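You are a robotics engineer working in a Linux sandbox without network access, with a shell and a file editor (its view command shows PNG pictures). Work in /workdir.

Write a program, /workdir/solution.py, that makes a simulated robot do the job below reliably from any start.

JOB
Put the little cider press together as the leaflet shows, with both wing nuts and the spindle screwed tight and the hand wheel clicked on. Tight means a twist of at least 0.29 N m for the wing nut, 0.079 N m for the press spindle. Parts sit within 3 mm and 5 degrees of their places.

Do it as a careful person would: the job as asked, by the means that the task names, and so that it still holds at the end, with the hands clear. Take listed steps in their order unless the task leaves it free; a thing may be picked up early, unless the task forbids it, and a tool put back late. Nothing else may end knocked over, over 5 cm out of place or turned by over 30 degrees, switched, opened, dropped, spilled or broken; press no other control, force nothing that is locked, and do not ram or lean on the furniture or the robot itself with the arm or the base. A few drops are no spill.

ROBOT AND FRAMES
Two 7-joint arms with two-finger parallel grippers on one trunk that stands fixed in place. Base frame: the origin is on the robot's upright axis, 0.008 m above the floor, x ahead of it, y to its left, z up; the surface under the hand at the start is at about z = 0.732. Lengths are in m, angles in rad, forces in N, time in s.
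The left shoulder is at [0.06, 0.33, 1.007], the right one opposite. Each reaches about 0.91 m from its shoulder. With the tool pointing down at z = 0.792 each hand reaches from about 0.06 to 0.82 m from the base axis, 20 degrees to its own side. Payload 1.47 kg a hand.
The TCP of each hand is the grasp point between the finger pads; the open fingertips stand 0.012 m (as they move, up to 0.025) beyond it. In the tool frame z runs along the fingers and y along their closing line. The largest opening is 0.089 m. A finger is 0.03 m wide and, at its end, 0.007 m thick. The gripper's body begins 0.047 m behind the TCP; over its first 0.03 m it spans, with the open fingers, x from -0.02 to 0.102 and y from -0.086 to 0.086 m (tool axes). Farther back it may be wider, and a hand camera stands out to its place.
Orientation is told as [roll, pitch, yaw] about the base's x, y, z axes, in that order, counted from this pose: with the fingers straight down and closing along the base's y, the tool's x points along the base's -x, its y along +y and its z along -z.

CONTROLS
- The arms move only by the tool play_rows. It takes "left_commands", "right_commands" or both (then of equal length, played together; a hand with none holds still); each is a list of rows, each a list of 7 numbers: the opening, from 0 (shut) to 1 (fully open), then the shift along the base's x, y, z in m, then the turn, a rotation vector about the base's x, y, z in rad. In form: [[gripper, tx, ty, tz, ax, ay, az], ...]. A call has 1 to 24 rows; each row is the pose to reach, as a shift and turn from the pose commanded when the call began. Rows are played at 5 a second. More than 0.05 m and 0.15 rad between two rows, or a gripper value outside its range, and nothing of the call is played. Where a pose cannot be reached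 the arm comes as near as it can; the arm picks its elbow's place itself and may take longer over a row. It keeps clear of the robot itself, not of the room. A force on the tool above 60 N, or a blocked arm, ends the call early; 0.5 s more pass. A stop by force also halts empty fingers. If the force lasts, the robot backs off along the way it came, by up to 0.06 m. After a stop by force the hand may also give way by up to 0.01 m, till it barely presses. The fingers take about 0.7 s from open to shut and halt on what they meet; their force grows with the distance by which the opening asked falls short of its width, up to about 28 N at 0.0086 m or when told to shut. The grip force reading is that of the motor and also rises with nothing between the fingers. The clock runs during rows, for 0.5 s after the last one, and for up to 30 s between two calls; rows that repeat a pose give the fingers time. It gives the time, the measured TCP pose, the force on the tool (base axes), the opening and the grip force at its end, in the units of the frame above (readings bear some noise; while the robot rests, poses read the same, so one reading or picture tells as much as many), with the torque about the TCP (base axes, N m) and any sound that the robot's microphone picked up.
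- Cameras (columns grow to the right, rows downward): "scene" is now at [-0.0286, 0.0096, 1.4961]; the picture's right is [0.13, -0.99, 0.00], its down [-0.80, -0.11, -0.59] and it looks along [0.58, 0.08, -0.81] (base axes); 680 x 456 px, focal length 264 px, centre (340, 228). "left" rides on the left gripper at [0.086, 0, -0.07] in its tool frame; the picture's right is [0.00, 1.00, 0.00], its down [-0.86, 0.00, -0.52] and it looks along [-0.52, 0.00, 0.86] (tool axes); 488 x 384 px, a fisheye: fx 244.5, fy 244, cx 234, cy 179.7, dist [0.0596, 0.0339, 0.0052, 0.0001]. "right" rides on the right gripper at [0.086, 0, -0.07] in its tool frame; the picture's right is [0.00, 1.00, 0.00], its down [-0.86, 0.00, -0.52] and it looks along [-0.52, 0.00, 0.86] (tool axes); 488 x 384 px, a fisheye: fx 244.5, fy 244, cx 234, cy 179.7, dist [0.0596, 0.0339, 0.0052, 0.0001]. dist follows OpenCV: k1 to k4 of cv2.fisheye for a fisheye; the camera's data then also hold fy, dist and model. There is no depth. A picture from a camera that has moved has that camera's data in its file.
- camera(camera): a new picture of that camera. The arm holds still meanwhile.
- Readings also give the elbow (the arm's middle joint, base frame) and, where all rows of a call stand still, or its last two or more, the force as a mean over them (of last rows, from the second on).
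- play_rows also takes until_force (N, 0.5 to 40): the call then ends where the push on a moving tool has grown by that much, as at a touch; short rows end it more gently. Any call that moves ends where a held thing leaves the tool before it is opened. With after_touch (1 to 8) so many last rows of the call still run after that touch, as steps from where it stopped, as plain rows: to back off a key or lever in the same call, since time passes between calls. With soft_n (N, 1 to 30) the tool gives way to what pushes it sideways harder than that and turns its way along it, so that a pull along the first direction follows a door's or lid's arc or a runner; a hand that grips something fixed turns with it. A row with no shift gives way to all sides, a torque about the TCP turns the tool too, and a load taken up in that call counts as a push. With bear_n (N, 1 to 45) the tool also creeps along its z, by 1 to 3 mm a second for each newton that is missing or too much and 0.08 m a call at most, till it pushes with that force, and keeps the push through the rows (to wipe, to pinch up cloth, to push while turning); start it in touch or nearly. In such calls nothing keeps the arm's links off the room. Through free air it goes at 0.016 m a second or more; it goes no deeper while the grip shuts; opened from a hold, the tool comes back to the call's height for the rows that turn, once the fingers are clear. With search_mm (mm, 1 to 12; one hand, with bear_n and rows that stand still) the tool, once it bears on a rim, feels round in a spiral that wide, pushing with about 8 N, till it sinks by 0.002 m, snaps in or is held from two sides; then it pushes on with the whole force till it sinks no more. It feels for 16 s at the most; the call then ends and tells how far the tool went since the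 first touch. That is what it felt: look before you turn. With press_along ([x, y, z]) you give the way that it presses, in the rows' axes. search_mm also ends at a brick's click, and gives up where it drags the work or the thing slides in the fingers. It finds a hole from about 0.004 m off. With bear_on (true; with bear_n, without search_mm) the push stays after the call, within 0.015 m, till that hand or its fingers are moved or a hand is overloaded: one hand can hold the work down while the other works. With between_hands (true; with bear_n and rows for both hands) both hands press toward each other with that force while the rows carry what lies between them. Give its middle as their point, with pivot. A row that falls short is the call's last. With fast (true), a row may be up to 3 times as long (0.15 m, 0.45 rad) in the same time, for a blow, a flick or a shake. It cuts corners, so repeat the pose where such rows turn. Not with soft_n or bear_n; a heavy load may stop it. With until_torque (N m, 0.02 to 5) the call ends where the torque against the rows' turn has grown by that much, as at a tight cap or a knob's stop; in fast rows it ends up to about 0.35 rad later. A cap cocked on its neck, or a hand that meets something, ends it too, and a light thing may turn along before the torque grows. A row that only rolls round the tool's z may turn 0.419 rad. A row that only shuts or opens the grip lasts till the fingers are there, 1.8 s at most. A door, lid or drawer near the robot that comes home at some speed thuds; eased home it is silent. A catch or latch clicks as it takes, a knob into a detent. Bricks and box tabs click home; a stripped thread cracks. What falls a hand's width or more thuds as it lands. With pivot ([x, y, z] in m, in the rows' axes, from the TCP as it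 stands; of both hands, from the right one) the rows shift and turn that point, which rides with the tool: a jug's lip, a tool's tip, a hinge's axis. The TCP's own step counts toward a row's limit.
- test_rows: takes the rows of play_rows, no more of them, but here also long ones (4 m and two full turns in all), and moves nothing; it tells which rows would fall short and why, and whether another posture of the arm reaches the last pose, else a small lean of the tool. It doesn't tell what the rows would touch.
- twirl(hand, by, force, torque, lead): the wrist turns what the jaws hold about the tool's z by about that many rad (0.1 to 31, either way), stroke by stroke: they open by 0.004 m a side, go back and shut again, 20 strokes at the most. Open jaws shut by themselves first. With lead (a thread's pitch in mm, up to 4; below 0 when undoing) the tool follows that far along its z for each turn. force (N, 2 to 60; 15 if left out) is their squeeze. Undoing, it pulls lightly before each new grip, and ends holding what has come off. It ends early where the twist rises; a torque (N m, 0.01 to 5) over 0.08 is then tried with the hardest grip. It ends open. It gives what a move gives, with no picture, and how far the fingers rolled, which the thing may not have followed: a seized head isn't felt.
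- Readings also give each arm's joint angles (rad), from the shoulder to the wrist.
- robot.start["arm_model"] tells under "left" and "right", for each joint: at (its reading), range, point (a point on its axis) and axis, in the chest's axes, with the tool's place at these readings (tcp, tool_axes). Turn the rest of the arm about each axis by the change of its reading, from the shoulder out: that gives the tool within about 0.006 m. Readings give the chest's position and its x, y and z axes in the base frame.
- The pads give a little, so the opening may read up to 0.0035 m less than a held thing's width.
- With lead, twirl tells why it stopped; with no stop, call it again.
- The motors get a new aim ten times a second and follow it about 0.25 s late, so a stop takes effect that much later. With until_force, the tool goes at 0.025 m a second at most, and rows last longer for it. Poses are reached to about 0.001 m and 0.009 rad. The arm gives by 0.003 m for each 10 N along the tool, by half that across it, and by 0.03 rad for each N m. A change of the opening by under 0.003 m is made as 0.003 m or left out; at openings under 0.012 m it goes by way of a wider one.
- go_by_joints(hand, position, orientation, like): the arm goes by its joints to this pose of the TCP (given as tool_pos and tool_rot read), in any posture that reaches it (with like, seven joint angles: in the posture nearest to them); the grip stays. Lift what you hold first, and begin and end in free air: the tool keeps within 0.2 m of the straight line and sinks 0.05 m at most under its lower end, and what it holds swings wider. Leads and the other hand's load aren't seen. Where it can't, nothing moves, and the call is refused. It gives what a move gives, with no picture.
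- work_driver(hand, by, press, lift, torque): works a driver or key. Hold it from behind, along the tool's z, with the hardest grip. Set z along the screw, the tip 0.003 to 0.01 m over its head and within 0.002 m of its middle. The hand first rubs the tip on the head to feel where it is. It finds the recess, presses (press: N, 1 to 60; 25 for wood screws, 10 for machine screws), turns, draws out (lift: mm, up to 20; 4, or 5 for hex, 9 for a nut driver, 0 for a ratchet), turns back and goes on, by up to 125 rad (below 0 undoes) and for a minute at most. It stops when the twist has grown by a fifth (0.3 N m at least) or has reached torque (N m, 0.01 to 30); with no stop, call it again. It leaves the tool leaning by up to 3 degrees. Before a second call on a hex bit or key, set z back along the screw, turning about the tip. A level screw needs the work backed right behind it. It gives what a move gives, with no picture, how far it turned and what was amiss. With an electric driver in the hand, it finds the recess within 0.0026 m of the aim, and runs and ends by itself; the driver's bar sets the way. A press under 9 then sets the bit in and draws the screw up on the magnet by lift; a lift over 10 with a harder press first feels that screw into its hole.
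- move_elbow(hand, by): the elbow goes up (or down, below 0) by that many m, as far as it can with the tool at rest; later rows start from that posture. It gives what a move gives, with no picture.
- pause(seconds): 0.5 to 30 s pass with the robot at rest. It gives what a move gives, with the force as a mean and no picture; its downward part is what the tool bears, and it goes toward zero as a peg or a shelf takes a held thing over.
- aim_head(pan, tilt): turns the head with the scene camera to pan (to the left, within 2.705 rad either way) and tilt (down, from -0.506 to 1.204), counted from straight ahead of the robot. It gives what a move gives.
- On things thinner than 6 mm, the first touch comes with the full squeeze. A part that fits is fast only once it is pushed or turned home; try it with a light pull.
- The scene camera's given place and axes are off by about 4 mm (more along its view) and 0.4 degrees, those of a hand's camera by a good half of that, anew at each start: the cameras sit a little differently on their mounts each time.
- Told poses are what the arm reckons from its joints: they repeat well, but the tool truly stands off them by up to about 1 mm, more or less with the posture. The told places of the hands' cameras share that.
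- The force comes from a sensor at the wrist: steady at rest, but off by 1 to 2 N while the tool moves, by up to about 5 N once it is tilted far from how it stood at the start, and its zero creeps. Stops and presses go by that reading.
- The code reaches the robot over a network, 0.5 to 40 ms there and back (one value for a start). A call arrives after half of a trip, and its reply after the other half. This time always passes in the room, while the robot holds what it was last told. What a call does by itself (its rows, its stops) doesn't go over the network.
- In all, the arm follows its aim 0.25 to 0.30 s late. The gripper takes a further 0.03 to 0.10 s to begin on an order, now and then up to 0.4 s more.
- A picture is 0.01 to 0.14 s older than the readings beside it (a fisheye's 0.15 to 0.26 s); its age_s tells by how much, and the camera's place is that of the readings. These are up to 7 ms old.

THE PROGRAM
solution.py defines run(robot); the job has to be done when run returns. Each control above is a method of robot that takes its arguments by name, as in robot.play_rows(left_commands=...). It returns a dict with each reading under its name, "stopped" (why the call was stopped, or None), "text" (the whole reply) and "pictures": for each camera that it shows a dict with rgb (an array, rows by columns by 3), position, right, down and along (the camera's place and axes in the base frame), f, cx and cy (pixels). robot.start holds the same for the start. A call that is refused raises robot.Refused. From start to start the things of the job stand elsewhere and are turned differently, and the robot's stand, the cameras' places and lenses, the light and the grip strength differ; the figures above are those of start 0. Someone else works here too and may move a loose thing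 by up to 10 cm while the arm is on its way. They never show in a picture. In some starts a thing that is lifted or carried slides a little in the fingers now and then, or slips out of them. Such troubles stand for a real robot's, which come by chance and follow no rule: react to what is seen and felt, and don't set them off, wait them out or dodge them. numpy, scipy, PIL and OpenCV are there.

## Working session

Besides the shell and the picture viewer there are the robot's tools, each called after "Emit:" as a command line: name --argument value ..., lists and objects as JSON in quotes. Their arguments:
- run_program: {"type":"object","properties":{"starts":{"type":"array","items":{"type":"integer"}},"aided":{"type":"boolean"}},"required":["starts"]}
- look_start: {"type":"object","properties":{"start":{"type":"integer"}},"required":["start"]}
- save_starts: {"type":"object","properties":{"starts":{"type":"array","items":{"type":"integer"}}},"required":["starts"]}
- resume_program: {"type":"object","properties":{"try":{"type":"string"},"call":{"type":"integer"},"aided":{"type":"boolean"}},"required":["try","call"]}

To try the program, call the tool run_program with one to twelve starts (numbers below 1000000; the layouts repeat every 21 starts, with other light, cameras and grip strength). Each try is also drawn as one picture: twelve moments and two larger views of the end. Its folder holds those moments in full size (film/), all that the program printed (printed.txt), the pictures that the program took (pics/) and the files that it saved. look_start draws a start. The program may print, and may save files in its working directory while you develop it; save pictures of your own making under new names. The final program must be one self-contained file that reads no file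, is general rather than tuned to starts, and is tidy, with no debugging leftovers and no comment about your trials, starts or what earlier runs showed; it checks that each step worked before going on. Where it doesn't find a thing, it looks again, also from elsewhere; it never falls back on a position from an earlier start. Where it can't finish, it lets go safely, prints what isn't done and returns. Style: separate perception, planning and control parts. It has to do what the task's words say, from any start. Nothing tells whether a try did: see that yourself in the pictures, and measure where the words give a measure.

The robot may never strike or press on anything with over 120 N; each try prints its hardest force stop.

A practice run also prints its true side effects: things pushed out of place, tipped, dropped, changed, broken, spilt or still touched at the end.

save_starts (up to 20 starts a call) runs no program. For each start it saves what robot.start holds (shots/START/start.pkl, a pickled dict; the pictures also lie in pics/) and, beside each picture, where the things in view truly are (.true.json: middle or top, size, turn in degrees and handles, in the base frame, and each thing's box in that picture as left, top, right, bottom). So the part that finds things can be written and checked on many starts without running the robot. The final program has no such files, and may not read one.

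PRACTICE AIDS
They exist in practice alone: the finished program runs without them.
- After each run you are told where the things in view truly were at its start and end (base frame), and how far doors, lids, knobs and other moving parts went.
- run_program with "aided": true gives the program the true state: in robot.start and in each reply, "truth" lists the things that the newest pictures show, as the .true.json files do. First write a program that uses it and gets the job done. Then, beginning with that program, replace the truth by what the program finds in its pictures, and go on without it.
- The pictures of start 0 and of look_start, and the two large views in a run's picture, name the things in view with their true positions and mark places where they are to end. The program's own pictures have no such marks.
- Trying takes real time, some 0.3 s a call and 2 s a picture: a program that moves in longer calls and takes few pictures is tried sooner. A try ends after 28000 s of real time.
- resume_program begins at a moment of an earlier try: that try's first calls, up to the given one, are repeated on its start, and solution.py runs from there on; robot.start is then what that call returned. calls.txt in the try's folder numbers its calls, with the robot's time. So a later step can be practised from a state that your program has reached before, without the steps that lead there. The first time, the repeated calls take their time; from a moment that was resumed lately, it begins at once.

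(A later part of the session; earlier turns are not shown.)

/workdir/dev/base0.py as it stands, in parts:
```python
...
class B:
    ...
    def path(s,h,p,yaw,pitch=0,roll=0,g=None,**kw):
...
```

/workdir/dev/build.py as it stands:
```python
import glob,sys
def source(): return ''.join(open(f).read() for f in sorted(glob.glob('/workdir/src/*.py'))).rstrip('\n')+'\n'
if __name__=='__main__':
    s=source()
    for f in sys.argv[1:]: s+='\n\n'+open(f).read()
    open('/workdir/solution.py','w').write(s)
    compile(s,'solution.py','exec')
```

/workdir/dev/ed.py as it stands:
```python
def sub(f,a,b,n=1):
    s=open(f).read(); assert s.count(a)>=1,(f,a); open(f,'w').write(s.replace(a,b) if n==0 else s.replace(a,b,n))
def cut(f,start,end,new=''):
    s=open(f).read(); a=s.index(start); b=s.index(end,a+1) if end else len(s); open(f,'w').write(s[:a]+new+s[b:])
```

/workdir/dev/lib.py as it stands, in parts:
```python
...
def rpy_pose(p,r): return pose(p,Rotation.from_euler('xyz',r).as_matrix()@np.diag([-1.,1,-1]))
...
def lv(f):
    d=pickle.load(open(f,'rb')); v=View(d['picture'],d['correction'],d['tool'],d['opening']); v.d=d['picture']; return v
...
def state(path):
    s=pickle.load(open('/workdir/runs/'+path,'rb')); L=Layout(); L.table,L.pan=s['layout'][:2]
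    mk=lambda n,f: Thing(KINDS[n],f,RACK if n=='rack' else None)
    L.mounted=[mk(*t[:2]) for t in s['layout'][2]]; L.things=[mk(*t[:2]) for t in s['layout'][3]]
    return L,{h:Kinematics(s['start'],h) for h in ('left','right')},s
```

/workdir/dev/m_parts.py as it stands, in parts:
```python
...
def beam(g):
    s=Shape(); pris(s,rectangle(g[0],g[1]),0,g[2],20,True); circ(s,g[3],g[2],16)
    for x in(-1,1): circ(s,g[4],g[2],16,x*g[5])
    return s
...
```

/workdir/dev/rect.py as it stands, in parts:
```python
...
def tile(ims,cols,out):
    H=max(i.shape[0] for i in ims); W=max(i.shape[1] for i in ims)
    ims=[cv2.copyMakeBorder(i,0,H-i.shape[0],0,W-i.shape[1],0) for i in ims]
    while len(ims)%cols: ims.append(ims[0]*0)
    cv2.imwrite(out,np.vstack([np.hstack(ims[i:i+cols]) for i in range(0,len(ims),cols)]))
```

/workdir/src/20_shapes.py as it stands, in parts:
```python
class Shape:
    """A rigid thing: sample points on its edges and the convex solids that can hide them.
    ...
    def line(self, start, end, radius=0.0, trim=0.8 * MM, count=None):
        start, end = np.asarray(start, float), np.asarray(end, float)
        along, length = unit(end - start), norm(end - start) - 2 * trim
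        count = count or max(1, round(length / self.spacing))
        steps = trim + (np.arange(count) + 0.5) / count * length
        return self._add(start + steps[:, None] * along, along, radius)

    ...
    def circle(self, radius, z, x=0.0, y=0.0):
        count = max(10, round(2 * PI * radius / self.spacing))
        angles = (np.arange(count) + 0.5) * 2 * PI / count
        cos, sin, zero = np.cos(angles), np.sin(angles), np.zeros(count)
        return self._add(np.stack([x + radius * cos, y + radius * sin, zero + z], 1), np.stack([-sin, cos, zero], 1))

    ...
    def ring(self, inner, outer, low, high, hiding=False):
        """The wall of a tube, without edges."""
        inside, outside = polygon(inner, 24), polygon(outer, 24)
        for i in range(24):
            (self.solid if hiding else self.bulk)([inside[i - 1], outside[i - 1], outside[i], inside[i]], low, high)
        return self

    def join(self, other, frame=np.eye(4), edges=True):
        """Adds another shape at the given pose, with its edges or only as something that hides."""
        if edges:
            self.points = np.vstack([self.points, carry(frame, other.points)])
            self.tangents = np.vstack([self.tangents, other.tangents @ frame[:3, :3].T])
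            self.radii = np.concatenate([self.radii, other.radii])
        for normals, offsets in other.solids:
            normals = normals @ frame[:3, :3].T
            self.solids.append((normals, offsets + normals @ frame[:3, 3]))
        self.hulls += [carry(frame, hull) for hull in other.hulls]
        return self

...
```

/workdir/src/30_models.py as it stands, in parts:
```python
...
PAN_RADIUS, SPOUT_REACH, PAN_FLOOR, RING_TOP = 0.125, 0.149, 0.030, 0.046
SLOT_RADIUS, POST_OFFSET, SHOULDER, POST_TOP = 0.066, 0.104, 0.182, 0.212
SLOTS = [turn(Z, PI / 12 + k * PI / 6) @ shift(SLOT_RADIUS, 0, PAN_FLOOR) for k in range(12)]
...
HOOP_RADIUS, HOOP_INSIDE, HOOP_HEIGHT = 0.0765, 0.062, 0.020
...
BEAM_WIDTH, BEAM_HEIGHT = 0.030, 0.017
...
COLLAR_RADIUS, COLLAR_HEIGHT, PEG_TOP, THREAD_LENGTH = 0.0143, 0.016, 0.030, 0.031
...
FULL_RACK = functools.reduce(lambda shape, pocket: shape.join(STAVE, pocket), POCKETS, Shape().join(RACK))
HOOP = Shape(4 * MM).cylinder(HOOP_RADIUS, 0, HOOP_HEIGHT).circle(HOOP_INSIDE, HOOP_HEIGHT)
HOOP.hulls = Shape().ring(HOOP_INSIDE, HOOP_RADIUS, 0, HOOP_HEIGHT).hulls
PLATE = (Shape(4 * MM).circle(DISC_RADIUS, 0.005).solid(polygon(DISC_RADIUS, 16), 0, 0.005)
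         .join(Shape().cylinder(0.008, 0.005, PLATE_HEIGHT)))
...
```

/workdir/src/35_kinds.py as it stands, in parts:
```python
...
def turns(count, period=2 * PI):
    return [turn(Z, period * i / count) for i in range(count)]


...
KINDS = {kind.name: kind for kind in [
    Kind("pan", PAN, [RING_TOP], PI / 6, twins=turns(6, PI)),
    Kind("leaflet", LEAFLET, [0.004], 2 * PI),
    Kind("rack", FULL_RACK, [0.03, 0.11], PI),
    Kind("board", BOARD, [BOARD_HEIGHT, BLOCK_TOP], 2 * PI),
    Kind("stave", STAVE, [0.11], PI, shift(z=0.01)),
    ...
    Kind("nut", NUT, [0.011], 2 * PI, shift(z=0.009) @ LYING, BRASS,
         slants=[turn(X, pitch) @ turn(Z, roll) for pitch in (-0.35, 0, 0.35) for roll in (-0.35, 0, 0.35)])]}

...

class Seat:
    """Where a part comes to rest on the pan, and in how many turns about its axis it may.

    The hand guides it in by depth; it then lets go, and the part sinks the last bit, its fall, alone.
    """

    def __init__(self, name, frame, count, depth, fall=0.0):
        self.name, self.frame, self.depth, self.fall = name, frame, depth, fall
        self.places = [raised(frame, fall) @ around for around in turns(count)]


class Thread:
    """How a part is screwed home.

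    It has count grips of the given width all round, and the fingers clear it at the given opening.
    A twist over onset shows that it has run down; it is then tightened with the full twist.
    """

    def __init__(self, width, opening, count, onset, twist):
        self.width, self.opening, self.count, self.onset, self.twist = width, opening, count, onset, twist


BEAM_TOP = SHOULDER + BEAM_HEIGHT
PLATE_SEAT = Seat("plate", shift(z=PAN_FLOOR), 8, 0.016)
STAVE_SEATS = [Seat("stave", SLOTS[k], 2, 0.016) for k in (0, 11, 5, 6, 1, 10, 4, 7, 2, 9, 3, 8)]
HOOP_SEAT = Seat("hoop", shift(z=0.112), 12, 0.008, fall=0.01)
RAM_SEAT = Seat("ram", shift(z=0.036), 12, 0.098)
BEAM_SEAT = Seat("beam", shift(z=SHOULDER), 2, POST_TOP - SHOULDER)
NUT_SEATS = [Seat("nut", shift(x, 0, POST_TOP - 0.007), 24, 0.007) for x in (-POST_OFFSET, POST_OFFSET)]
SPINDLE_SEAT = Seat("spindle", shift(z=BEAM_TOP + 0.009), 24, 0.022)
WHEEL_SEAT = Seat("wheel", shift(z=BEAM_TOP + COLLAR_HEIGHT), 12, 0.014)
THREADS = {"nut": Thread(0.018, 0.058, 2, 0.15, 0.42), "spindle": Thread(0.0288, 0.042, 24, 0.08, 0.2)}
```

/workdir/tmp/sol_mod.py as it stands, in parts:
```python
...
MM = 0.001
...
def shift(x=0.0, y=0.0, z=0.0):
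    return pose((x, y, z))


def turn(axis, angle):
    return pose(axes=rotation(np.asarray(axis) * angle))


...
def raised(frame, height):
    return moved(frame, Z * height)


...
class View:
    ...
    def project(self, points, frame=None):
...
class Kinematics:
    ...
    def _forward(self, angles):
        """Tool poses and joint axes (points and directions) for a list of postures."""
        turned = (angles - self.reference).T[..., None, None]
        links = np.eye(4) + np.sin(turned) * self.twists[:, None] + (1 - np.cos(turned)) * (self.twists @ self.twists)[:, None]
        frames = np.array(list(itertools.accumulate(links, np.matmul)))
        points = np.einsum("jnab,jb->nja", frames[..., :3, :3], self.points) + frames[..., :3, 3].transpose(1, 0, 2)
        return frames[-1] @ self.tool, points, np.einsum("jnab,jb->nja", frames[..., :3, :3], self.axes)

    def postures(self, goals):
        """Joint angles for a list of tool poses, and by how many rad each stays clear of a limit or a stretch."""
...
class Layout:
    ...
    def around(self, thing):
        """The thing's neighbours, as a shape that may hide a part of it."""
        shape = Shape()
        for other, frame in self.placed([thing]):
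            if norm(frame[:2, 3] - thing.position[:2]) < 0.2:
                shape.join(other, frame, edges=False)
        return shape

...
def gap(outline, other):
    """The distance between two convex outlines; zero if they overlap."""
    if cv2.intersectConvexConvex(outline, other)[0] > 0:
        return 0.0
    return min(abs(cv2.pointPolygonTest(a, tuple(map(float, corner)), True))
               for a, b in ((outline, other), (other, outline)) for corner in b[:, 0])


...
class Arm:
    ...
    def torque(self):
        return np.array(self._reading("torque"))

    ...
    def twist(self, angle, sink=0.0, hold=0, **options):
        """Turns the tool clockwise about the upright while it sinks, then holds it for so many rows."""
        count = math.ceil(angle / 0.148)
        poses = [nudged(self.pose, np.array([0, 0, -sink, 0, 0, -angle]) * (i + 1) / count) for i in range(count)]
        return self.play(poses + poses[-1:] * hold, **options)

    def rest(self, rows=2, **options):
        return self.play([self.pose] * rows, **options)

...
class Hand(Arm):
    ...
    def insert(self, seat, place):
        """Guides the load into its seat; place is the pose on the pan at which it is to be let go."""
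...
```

Emit:
resume_program --try "025_start26" --call 381 --aided true

```text
start 26: the program ran to its end; ended at 1123 s after 218 calls; force stops 0; side effects: none; picture: runs/029_start26/film.png
truly, at the start (base frame, m): press pan middle [0.653, 0.019, 0.84], turned -82.0 degrees; oak stave middle [0.629, 0.418, 0.794], turned -67.0 degrees; oak stave middle [0.681, 0.44, 0.794], turned -67.0 degrees; oak stave middle [0.646, 0.379, 0.794], turned -67.0 degrees; oak stave middle [0.697, 0.401, 0.794], turned -67.0 degrees; oak stave middle [0.662, 0.34, 0.794], turned -67.0 degrees; oak stave middle [0.714, 0.362, 0.794], turned -67.0 degrees; oak stave middle [0.678, 0.302, 0.794], turned -67.0 degrees; oak stave middle [0.73, 0.323, 0.794], turned -67.0 degrees; oak stave middle [0.695, 0.263, 0.794], turned -67.0 degrees; oak stave middle [0.746, 0.285, 0.794], turned -67.0 degrees; oak stave middle [0.711, 0.224, 0.794], turned -67.0 degrees; oak stave middle [0.762, 0.246, 0.794], turned -67.0 degrees; drain plate middle [0.361, 0.418, 0.744], turned 26.0 degrees; basket hoop middle [0.393, 0.194, 0.744], turned 97.0 degrees; press ram middle [0.717, -0.175, 0.793], turned -80.0 degrees
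truly, at the end (base frame, m): press pan middle [0.55, 0.038, 0.84], turned -82.0 degrees; oak stave middle [0.536, 0.101, 0.814], turned -67.0 degrees; oak stave middle [0.509, 0.079, 0.814], turned 143.0 degrees; oak stave middle [0.57, 0.105, 0.814], turned -97.0 degrees; oak stave middle [0.522, -0.013, 0.814], turned -127.0 degrees; oak stave middle [0.554, -0.026, 0.814], turned -97.0 degrees; oak stave middle [0.614, 0.0, 0.814], turned -36.0 degrees; oak stave middle [0.588, -0.021, 0.814], turned 113.0 degrees; oak stave middle [0.622, 0.065, 0.814], turned -157.0 degrees; oak stave middle [0.601, 0.092, 0.814], turned -127.0 degrees; oak stave middle [0.501, 0.014, 0.814], turned -157.0 degrees; oak stave middle [0.496, 0.047, 0.814], turned -7.0 degrees; oak stave middle [0.627, 0.032, 0.814], turned -6.0 degrees; drain plate middle [0.562, 0.039, 0.774], turned 170.0 degrees; basket hoop middle [0.561, 0.04, 0.856], turned 15.0 degrees; press ram middle [0.561, 0.04, 0.829], turned 18.0 degrees
40.1:23/46 -140.9:41/46 -141.9:38/46 -142.7:36/46 -143.4:39/46 -144.3:37/46 -145.2:35/46 -146.2:38/46 -146.9:34/46 
   fit_screw  v0180r sup 0.71 n 145 at [576.4 -63.1 931.8] d [-0.2  0.1 -0.6] [ -0.4   0.2 133.3]
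   #182 lower 4N left -0.0 dxy [ 0.2 -0.6] F [ 0.1 -0.7  0. ]
   #184 shut 45.5 F [ 0.4 -0.5  0.3] tilt 0
grip yaw -136.4 F [ 0.4 -0.5  0.3] T [ 1.  3. -3.] w 45.5 t 1085.0
-136.3:-18/46 -135.4:-42/46 -134.9:-44/46 -134.0:-39/46 -133.0:-35/46 -132.1:-41/46 -131.0:-31/46 -130.4:-34/46 -129.3:-29/46 -128.5:-23/46 -127.6:-34/46 -126.9:-27/46 -125.6:-19/46 -125.0:-21/46 -124.2:-19/46 -123.3:-21/46 -122.5:-22/46 -121.4:-14/46 -120.7:-22/46 -119.7:-17/46 -118.9:-16/46 -118.1:-9/46 -117.2:-11/46 -116.2:-14/46 -115.4:-11/46 -114.5:-9/46 -113.7:-10/46 -112.7:-7/46 -111.9:-7/46 -110.9:-7/46 
   fit_screw  v0217r sup 0.71 n 138 at [576.7 -63.1 931.6] d [ 0.1 -0.  -0.7] [ -0.1   0.2 157.5]
   fit_screw  v0218r sup 0.72 n 139 at [576.6 -63.1 931.5] d [-0.1 -0.  -0.9] [ -0.    0.2 157.5]
............................................................................................................................................................................................................................................................................................................................................................................................................................................................................................................................................................................................................................................................................................................................................................................................................................................................................................................................................................................................................................................................................................................................................................................................................................................................................................................................................................................................................................................................................................................................................................
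```

Emit:
run_program --starts '[0]' --aided true

```text
start 0: the program ran to its end; ended at 146 s after 49 calls; force stops 0; side effects: press stave is still touched; picture: runs/030_start0/film.png
truly, at the start (base frame, m): press pan middle [0.57, 0.1, 0.838], turned -85.0 degrees; oak stave middle [0.651, 0.557, 0.792], turned -95.0 degrees; oak stave middle [0.707, 0.552, 0.792], turned -95.0 degrees; oak stave middle [0.647, 0.515, 0.792], turned -95.0 degrees; oak stave middle [0.703, 0.51, 0.792], turned -95.0 degrees; oak stave middle [0.644, 0.473, 0.792], turned -95.0 degrees; oak stave middle [0.699, 0.468, 0.792], turned -95.0 degrees; oak stave middle [0.64, 0.432, 0.792], turned -95.0 degrees; oak stave middle [0.696, 0.426, 0.792], turned -95.0 degrees; oak stave middle [0.636, 0.39, 0.792], turned -95.0 degrees; oak stave middle [0.692, 0.385, 0.792], turned -95.0 degrees; oak stave middle [0.632, 0.348, 0.792], turned -95.0 degrees; oak stave middle [0.688, 0.343, 0.792], turned -95.0 degrees; drain plate middle [0.441, 0.566, 0.742], turned 25.0 degrees; basket hoop middle [0.328, 0.343, 0.742], turned 34.0 degrees; press ram middle [0.634, -0.101, 0.791], turned -87.0 degrees
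truly, at the end (base frame, m): press pan middle [0.57, 0.1, 0.838], turned -85.0 degrees; oak stave middle [0.651, 0.557, 0.792], turned -95.0 degrees; oak stave middle [0.707, 0.552, 0.792], turned -95.0 degrees; oak stave middle [0.647, 0.515, 0.792], turned -95.0 degrees; oak stave middle [0.703, 0.51, 0.792], turned -95.0 degrees; oak stave middle [0.644, 0.473, 0.792], turned -95.0 degrees; oak stave middle [0.699, 0.468, 0.792], turned -95.0 degrees; oak stave middle [0.64, 0.432, 0.792], turned -95.0 degrees; oak stave middle [0.696, 0.426, 0.792], turned -95.0 degrees; oak stave middle [0.636, 0.39, 0.792], turned -95.0 degrees; oak stave middle [0.692, 0.385, 0.792], turned -95.0 degrees; oak stave middle [0.603, 0.399, 1.048], turned -90.0 degrees; oak stave middle [0.688, 0.343, 0.792], turned -95.0 degrees; drain plate middle [0.441, 0.566, 0.742], turned 25.0 degrees; basket hoop middle [0.328, 0.343, 0.742], turned 34.0 degrees; press ram middle [0.634, -0.101, 0.791], turned -87.0 degrees
 9.9 F [-0.8  0.4 -0.3] tilt 6
v0031r
v0033r
v0035r
at [-44 -42 -20 206  -8 150 138] nom [-70. -41.   0. 206.  -0. 149. 130.] [-0.01, 0.3079, 1.2959]
 gbj [-70 -41   0 206   0 149 130] [0.008, 0.2862, 1.2972] 1.0 [-0.3 -0.2 -0.4 -2.2  0.1  0. ] 0.0099
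at [  56  -22    2  189    1  148 -201] nom [  59.  -22.    0.  189.    0.  147. -200.] [0.048, 0.336, 1.304]
 gbj [  56  -22    2  189    1  148 -201] [0.048, 0.336, 1.304] 0.8000000000000114 [-0.1  0.1  0.   0.   0.   0. ] 0.0099
at [ 47  44 -10 107   4 163  38] nom [ 41.  44.   0. 107.  -0. 163.  40.] [0.217, 0.256, 1.2491]
 elbow [ 47  44 -10 107   4 163  38] [0.217, 0.256, 1.2491] 0.8000000000000114 [ 0.  0.  0.  0. -0. -2.]
at [ -2 -58 -37 214 -20 155 227] nom [-56. -53.   0. 215.  -0. 152. 205.] [-0.0611, 0.346, 1.2791]
at [ 28  29 -52 133  14 156 -22] nom [-13.  26.   0. 133.  -0. 155. -13.] [0.1898, 0.319, 1.275]
 gbj [-12  26  -1 133   0 156 -13] [0.1862, 0.346, 1.2758] 1.3000000000000114 [ 0.3  0.2 -0.1 -0.   4.   0. ] 0.0099
............................................................................................................................................................................................................................................................................................................................................................................................................................................................................................................................................................................................................................................................................................................................................................................................................................................................................................................................................................................................................................................................................................................................................................................................................................................................................................................................................................................................................................................................................................................................................................
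```

```bash
cd /workdir && tail -n +14 runs/029_start26/printed.txt | cut -c1-700 | grep -v '^\.\.\.'; tail -n +18 runs/030_start0/printed.txt | cut -c1-200
```

```text
S11 False yaw 156.7 F [ 0.   0.5 -0.7] T [ 5. -3.  1.] w 23.9 t 921.4
S12 True yaw -62.7 F [-0.2 -0.1 -0.4] T [ 3. -3. -1.] w 23.7 t 929.1
   fit_screw  v0064r sup 0.65 n 134 at [577.  -62.8 931.6] d [ 0.3  0.3 -0.7] [  0.    0.2 144.5]
   #66 lower 4N left 0.3 dxy [-0.1  0.1] F [-0.1 -0.4  0. ]
   #67 shut 3.9 F [-0.4  1.8  0. ] tilt 0
grip yaw -35.6 F [-0.4  1.8  0. ] T [  2. -14. -10.] w 3.9 t 940.7
-35.8:21/4 -36.6:27/4 -37.5:32/4 -38.5:32/4 -39.1:33/4 -39.9:34/4 -40.8:36/4 -41.6:40/4 -42.3:47/4 -43.1:40/4 -44.1:51/4 -44.8:53/4 -45.7:54/4 -46.6:46/4 -47.2:47/4 -48.3:51/4 -48.9:47/4 -49.9:57/4 
   fit_screw  v0090r sup 0.55 n 150 at [577.  -63.  932.3] d [ 0.4  0.1 -0. ] [ -0.1  -0.  131.2]
   #92 lower 4N left -0.7 dxy [ 0.1 -0.5] F [ 0.1 -0.2  0. ]
   #96 shut 3.9 F [ 3.1  0.4 -0.4] tilt 0
grip yaw -49.1 F [ 3.1  0.4 -0.4] T [40. 22. -2.] w 3.9 t 976.0
-48.7:-13/4 -48.2:-48/4 -47.4:-36/4 -46.5:-45/4 -45.7:-39/4 -44.6:-47/4 -43.7:-27/4 -42.7:-36/4 -41.8:-18/4 -41.1:-32/4 -39.9:-34/4 -39.3:-21/4 -38.4:-26/4 -37.4:-33/4 -36.8:-16/4 -35.5:-16/4 -34.8:-11/4 -34.1:-13/4 -33.1:-25/4 -32.4:-17/4 -31.4:-13/4 -30.5:-13/4 -29.7:-15/4 -28.7:-13/4 -27.8:-12/4 -26.8:-13/4 -25.7:-6/4 -25.4:-11/4 -24.3:-8/4 -23.3:-10/4 
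   fit_screw  v0131r sup 0.54 n 150 at [576.5 -62.9 932. ] d [-0.1  0.2 -0.3] [ -0.1   0.3 156.7]
   #133 lower 4N left -0.7 dxy [-0.1  0.3] F [ 0.  -0.4 -0.1]
   #136 shut 45.5 F [ 0.1 -0.4  0.1] tilt 0
grip yaw -113.3 F [ 0.1 -0.4  0.1] T [ 5.  1. -2.] w 45.5 t 1027.0
-113.9:1/46 -114.8:2/46 -115.7:11/46 -116.6:5/46 -117.5:2/46 -118.4:15/46 -118.8:19/46 -119.7:22/46 -120.5:4/46 -121.5:25/46 -122.3:24/46 -123.0:15/46 -123.8:26/46 -124.7:31/46 -125.7:34/46 -126.3:18/46 -127.4:23/46 -128.2:40/46 -128.9:24/46 -130.0:30/46 -130.6:39/46 -131.6:31/46 -132.2:43/46 -133.0:37/46 -133.9:40/46 -134.8:31/46 -135.7:38/46 -136.6:30/46 -137.5:32/46 -138.5:36/46 -139.1:21/46 -140.1:23/46 -140.9:41/46 -141.9:38/46 -142.7:36/46 -143.4:39/46 -144.3:37/46 -145.2:35/46 -146.2:38/46 -146.9:34/46 
   fit_screw  v0180r sup 0.71 n 145 at [576.4 -63.1 931.8] d [-0.2  0.1 -0.6] [ -0.4   0.2 133.3]
   #182 lower 4N left -0.0 dxy [ 0.2 -0.6] F [ 0.1 -0.7  0. ]
   #184 shut 45.5 F [ 0.4 -0.5  0.3] tilt 0
grip yaw -136.4 F [ 0.4 -0.5  0.3] T [ 1.  3. -3.] w 45.5 t 1085.0
-136.3:-18/46 -135.4:-42/46 -134.9:-44/46 -134.0:-39/46 -133.0:-35/46 -132.1:-41/46 -131.0:-31/46 -130.4:-34/46 -129.3:-29/46 -128.5:-23/46 -127.6:-34/46 -126.9:-27/46 -125.6:-19/46 -125.0:-21/46 -124.2:-19/46 -123.3:-21/46 -122.5:-22/46 -121.4:-14/46 -120.7:-22/46 -119.7:-17/46 -118.9:-16/46 -118.1:-9/46 -117.2:-11/46 -116.2:-14/46 -115.4:-11/46 -114.5:-9/46 -113.7:-10/46 -112.7:-7/46 -111.9:-7/46 -110.9:-7/46 
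   fit_screw  v0217r sup 0.71 n 138 at [576.7 -63.1 931.6] d [ 0.1 -0.  -0.7] [ -0.1   0.2 157.5]
   fit_screw  v0218r sup 0.72 n 139 at [576.6 -63.1 931.5] d [-0.1 -0.  -0.9] [ -0.    0.2 157.5]
v0033r
v0035r
at [-44 -42 -20 206  -8 150 138] nom [-70. -41.   0. 206.  -0. 149. 130.] [-0.01, 0.3079, 1.2959]
 gbj [-70 -41   0 206   0 149 130] [0.008, 0.2862, 1.2972] 1.0 [-0.3 -0.2 -0.4 -2.2  0.1  0. ] 0.0099
at [  56  -22    2  189    1  148 -201] nom [  59.  -22.    0.  189.    0.  147. -200.] [0.048, 0.336, 1.304]
 gbj [  56  -22    2  189    1  148 -201] [0.048, 0.336, 1.304] 0.8000000000000114 [-0.1  0.1  0.   0.   0.   0. ] 0.0099
at [ 47  44 -10 107   4 163  38] nom [ 41.  44.   0. 107.  -0. 163.  40.] [0.217, 0.256, 1.2491]
 elbow [ 47  44 -10 107   4 163  38] [0.217, 0.256, 1.2491] 0.8000000000000114 [ 0.  0.  0.  0. -0. -2.]
at [ -2 -58 -37 214 -20 155 227] nom [-56. -53.   0. 215.  -0. 152. 205.] [-0.0611, 0.346, 1.2791]
at [ 28  29 -52 133  14 156 -22] nom [-13.  26.   0. 133.  -0. 155. -13.] [0.1898, 0.319, 1.275]
 gbj [-12  26  -1 133   0 156 -13] [0.1862, 0.346, 1.2758] 1.3000000000000114 [ 0.3  0.2 -0.1 -0.   4.   0. ] 0.0099
........................................................................................................................................................................................................
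```

```bash
cd /workdir
python3 - <<'E'
import sys; sys.path.insert(0,'/workdir/dev')
from lib import *
ims=[]
for t in ('v0031r','v0033r','v0035r'):
    v=lv(f'/workdir/runs/030_start0/{t}.pkl'); c=v.project(np.array([.42,.08,1.095])).astype(int)
    im=v.d['rgb'][max(0,c[1]-100):c[1]+100,max(0,c[0]-60):c[0]+60,::-1]; ims.append(cv2.resize(im,None,fx=3.4,fy=3.4,interpolation=cv2.INTER_CUBIC))
tile(ims,3,'/workdir/tmp/a.png')
E
```

```text
(no output)
```

View /workdir/tmp/a.png

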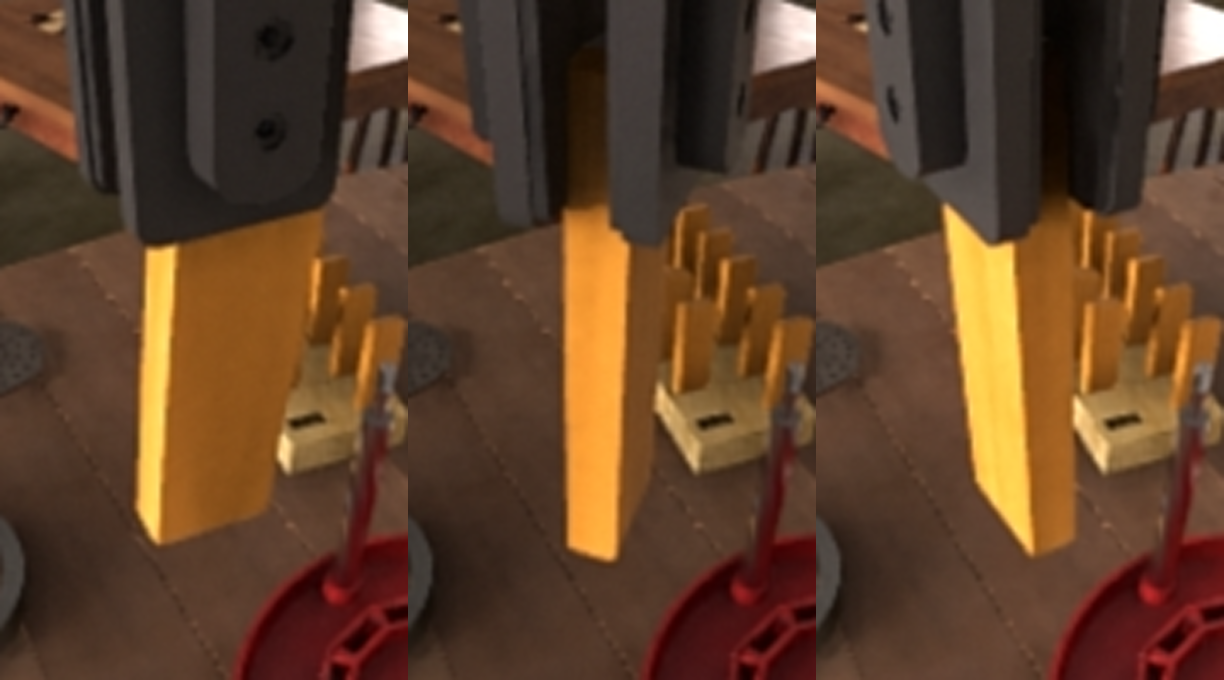

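```bash
cd /workdir && cp -r src tmp/src_025 && python3 - <<'E'
import sys; sys.path.insert(0,'dev')
from ed import *
# ---- models
f='src/30_models.py'
cut(f,'HOOP = Shape(4','PLATE = (','''HOOP = Shape(4 * MM).tube(HOOP_INSIDE, HOOP_RADIUS, 0, HOOP_HEIGHT)
''')
f='src/20_shapes.py'
sub(f,'''    def join(self, other''','''    def tube(self, inner, outer, low, high):
        for side in (-1, 1):
            self.line((0, 0, low), (0, 0, high), side * outer)
        return self.circle(outer, low).circle(outer, high).circle(inner, high).ring(inner, outer, low, high, True)

    def join(self, other''')
f='src/35_kinds.py'
sub(f,'for pitch in (-0.35, 0, 0.35) for roll in (-0.35, 0, 0.35)])]}','for pitch in (-0.3, 0, 0.3, 0.55) for roll in (-0.3, 0, 0.3)])]}')
cut(f,'class Seat:',None,'''class Seat:
    """Where a part comes to rest on the pan, and in how many turns about its axis it may.

    The hand guides it in by depth; it then lets go, and the part sinks the last bit, its fall, alone.
    Faults are the changes of pose by which the part is apt to miss its seat.
    """

    def __init__(self, name, frame, count, depth, fall=0.0, faults=()):
        self.name, self.frame, self.depth, self.fall, self.faults = name, frame, depth, fall, faults
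        self.places = [raised(frame, fall) @ around for around in turns(count)]


class Thread:
    """How a part is screwed home.

    It has count grips all round, for fingertips at the height above the beam. The fingers clear it at
    the opening and drive it at the gap. A twist over onset shows that it has run down; it is then
    turned on until it takes the full twist.
    """

    def __init__(self, count, height, opening, gap, onset, twist):
        self.count, self.height, self.opening, self.gap = count, height, opening, gap
        self.onset, self.twist = onset, twist


BEAM_TOP = SHOULDER + BEAM_HEIGHT
LEANING = [turn(Y, lean) for lean in (-0.08, -0.04, 0.04, 0.08)]
COCKED = [shift(z=0.008) @ turn(around[:3, 0], 0.1) for around in turns(6)]
PLATE_SEAT = Seat("plate", shift(z=PAN_FLOOR + MM), 8, 0.015, faults=COCKED)
STAVE_SEATS = [Seat("stave", SLOTS[k], 2, 0.016, faults=LEANING) for k in (0, 11, 5, 6, 1, 10, 4, 7, 2, 9, 3, 8)]
HOOP_SEAT = Seat("hoop", shift(z=0.112), 12, 0.008, fall=0.01, faults=COCKED)
RAM_SEAT = Seat("ram", shift(z=0.036), 12, 0.098)
BEAM_SEAT = Seat("beam", shift(z=SHOULDER), 2, POST_TOP - SHOULDER)
NUT_SEATS = [Seat("nut", shift(x, 0, POST_TOP - 0.006), 24, 0.006) for x in (-POST_OFFSET, POST_OFFSET)]
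SPINDLE_SEAT = Seat("spindle", shift(z=BEAM_TOP + 0.009), 24, 0.022)
WHEEL_SEAT = Seat("wheel", shift(z=BEAM_TOP + COLLAR_HEIGHT), 12, 0.014)
SEATS = [PLATE_SEAT, *STAVE_SEATS, HOOP_SEAT, RAM_SEAT, BEAM_SEAT, *NUT_SEATS, SPINDLE_SEAT, WHEEL_SEAT]
THREADS = {"nut": Thread(2, 0.0155, 0.07, 0.024, 0.15, 0.38), "spindle": Thread(24, 0.004, 0.05, 0.0, 0.08, 0.16)}


''')
E
python3 - <<'E'
import sys; sys.path.insert(0,'/workdir/dev')
from lib import *
k=KINDS['nut']
for p in (.55,-.3): print(p,(k.rest@turn(X,p))[:3,2])
# deviation of the tool in a straight joint move between postures
for f in ['025_start33/'+os.path.basename(x) for x in sorted(glob.glob('/workdir/runs/025_start33/state*.pk'))[2:24:2]]:
    L,K,s=state(f); r=s['readings']
    for h in ('left',):
        P=rpy_pose(r[h+'_tool_pos'],r[h+'_tool_rot']); j=np.array(r[h+'_joint angles']); n=K[h].postures([P])[0][0]
        F=K[h]._forward(j+(n-j)*np.linspace(0,1,9)[:,None])[0]; d=F[:,:3,3]-F[0,:3,3]
        print(j,n,'dev',np.abs(d).max(0)*1000,'sink',d[:,2].min()*1000, r[h+'_elbow'])
E
```

```text
0.55 [ 0.85 -0.   -0.52]
-0.3 [0.96 0.   0.3 ]
[-0.18  0.21  0.81  1.93 -0.17  1.06 -0.34] [ 0.58  0.15  0.    1.94  0.    1.05 -0.47] dev [1.44 1.58 8.81] sink -8.812965235694193 [0.1631, 0.3102, 1.2861]
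[-1.79  0.14  2.34  2.36 -0.37  0.77  1.11] [ 0.53 -0.1   0.    2.37 -0.23  0.74  1.01] dev [10.37 10.52 44.96] sink -44.96082651919586 [0.0961, 0.3419, 1.302]
[-1.42 -0.17  2.11  2.18  0.09  0.69  0.43] [ 0.71  0.09  0.    2.18 -0.14  0.7   0.6 ] dev [ 3.41  7.82 57.27] sink 0.0 [0.093, 0.247, 1.2909]
[-1.44  0.17  2.    2.31 -0.18  0.92 -1.61] [ 0.54 -0.07  0.    2.31  0.01  0.91 -1.76] dev [ 9.8  10.15 39.68] sink -39.681500285883246 [0.1111, 0.3501, 1.2999]
[-0.87 -0.54  1.47  2.27  0.78  0.87 -0.6 ] [ 0.69 -0.04  0.    2.33  0.02  0.66 -0.07] dev [ 4.13  9.57 82.28] sink 0.0 [0.006, 0.1839, 1.2609]
[-1.23 -1.63  1.16  2.1   1.31  1.9   1.13] [ 0.68 -0.    0.    2.22 -0.13  0.98  2.13] dev [ 90.31  35.   231.48] sink -0.17325205910023733 [0.0091, 0.037, 1.0091]
[-1.1  -1.22  1.32  2.19  1.25  1.55 -1.43] [ 0.64 -0.04  0.    2.31  0.09  0.79 -0.66] dev [ 44.79  22.67 177.04] sink 0.0 [-0.0179, 0.0649, 1.119]
[-1.6  -1.02  1.57  1.69  1.02  1.5  -1.64] [ 0.49  0.3   0.    1.76 -0.01  1.08 -1.02] dev [ 69.41  38.67 279.12] sink 0.0 [0.121, 0.0818, 1.16]
[-2.12 -0.93  0.89  2.12  0.68  1.69 -0.69] [-0.71 -0.42  0.    2.18  0.01  1.38 -0.01] dev [20.38 23.94 54.48] sink 0.0 [0.206, 0.1679, 1.2089]
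[-0.9  -1.15  0.89  2.57  1.07  1.06 -0.55] [ 0.24 -0.65  0.    2.66 -0.22  0.61  0.39] dev [27.01 18.71 43.42] sink -0.44668157018312726 [-0.0661, 0.1049, 1.156]
[-0.53 -0.83  0.7   2.62  0.66  0.74 -0.26] [ 0.25 -0.64  0.    2.65 -0.22  0.62  0.4 ] dev [ 7.43  4.08 18.05] sink 0.0 [-0.087, 0.2051, 1.2341]
```

```bash
cd /workdir && wc -l src/*.py dev/*.py
```

```text
   136 src/10_geometry.py
   129 src/20_shapes.py
   141 src/30_models.py
    96 src/35_kinds.py
    84 src/40_view.py
    90 src/45_fit.py
   195 src/50_search.py
    80 src/60_kinematics.py
   109 src/62_routes.py
    43 src/64_layout.py
   249 src/66_grasps.py
   103 src/70_control.py
   211 src/72_hand.py
   102 src/78_lookout.py
   160 src/80_job.py
    57 dev/base0.py
     7 dev/build.py
    41 dev/cam.py
    80 dev/dbg.py
    35 dev/e0.py
    23 dev/e1.py
    17 dev/e2.py
    15 dev/e3.py
     6 dev/e3b.py
    46 dev/e3c.py
    22 dev/e4.py
    38 dev/e5.py
     4 dev/ed.py
    19 dev/kin.py
    85 dev/lib.py
    30 dev/m_fing.py
    32 dev/m_pan.py
    57 dev/m_parts.py
    21 dev/rect.py
    13 dev/resume.py
    20 dev/show.py
    67 dev/survey_prog.py
     9 dev/t.py
  2672 total
```

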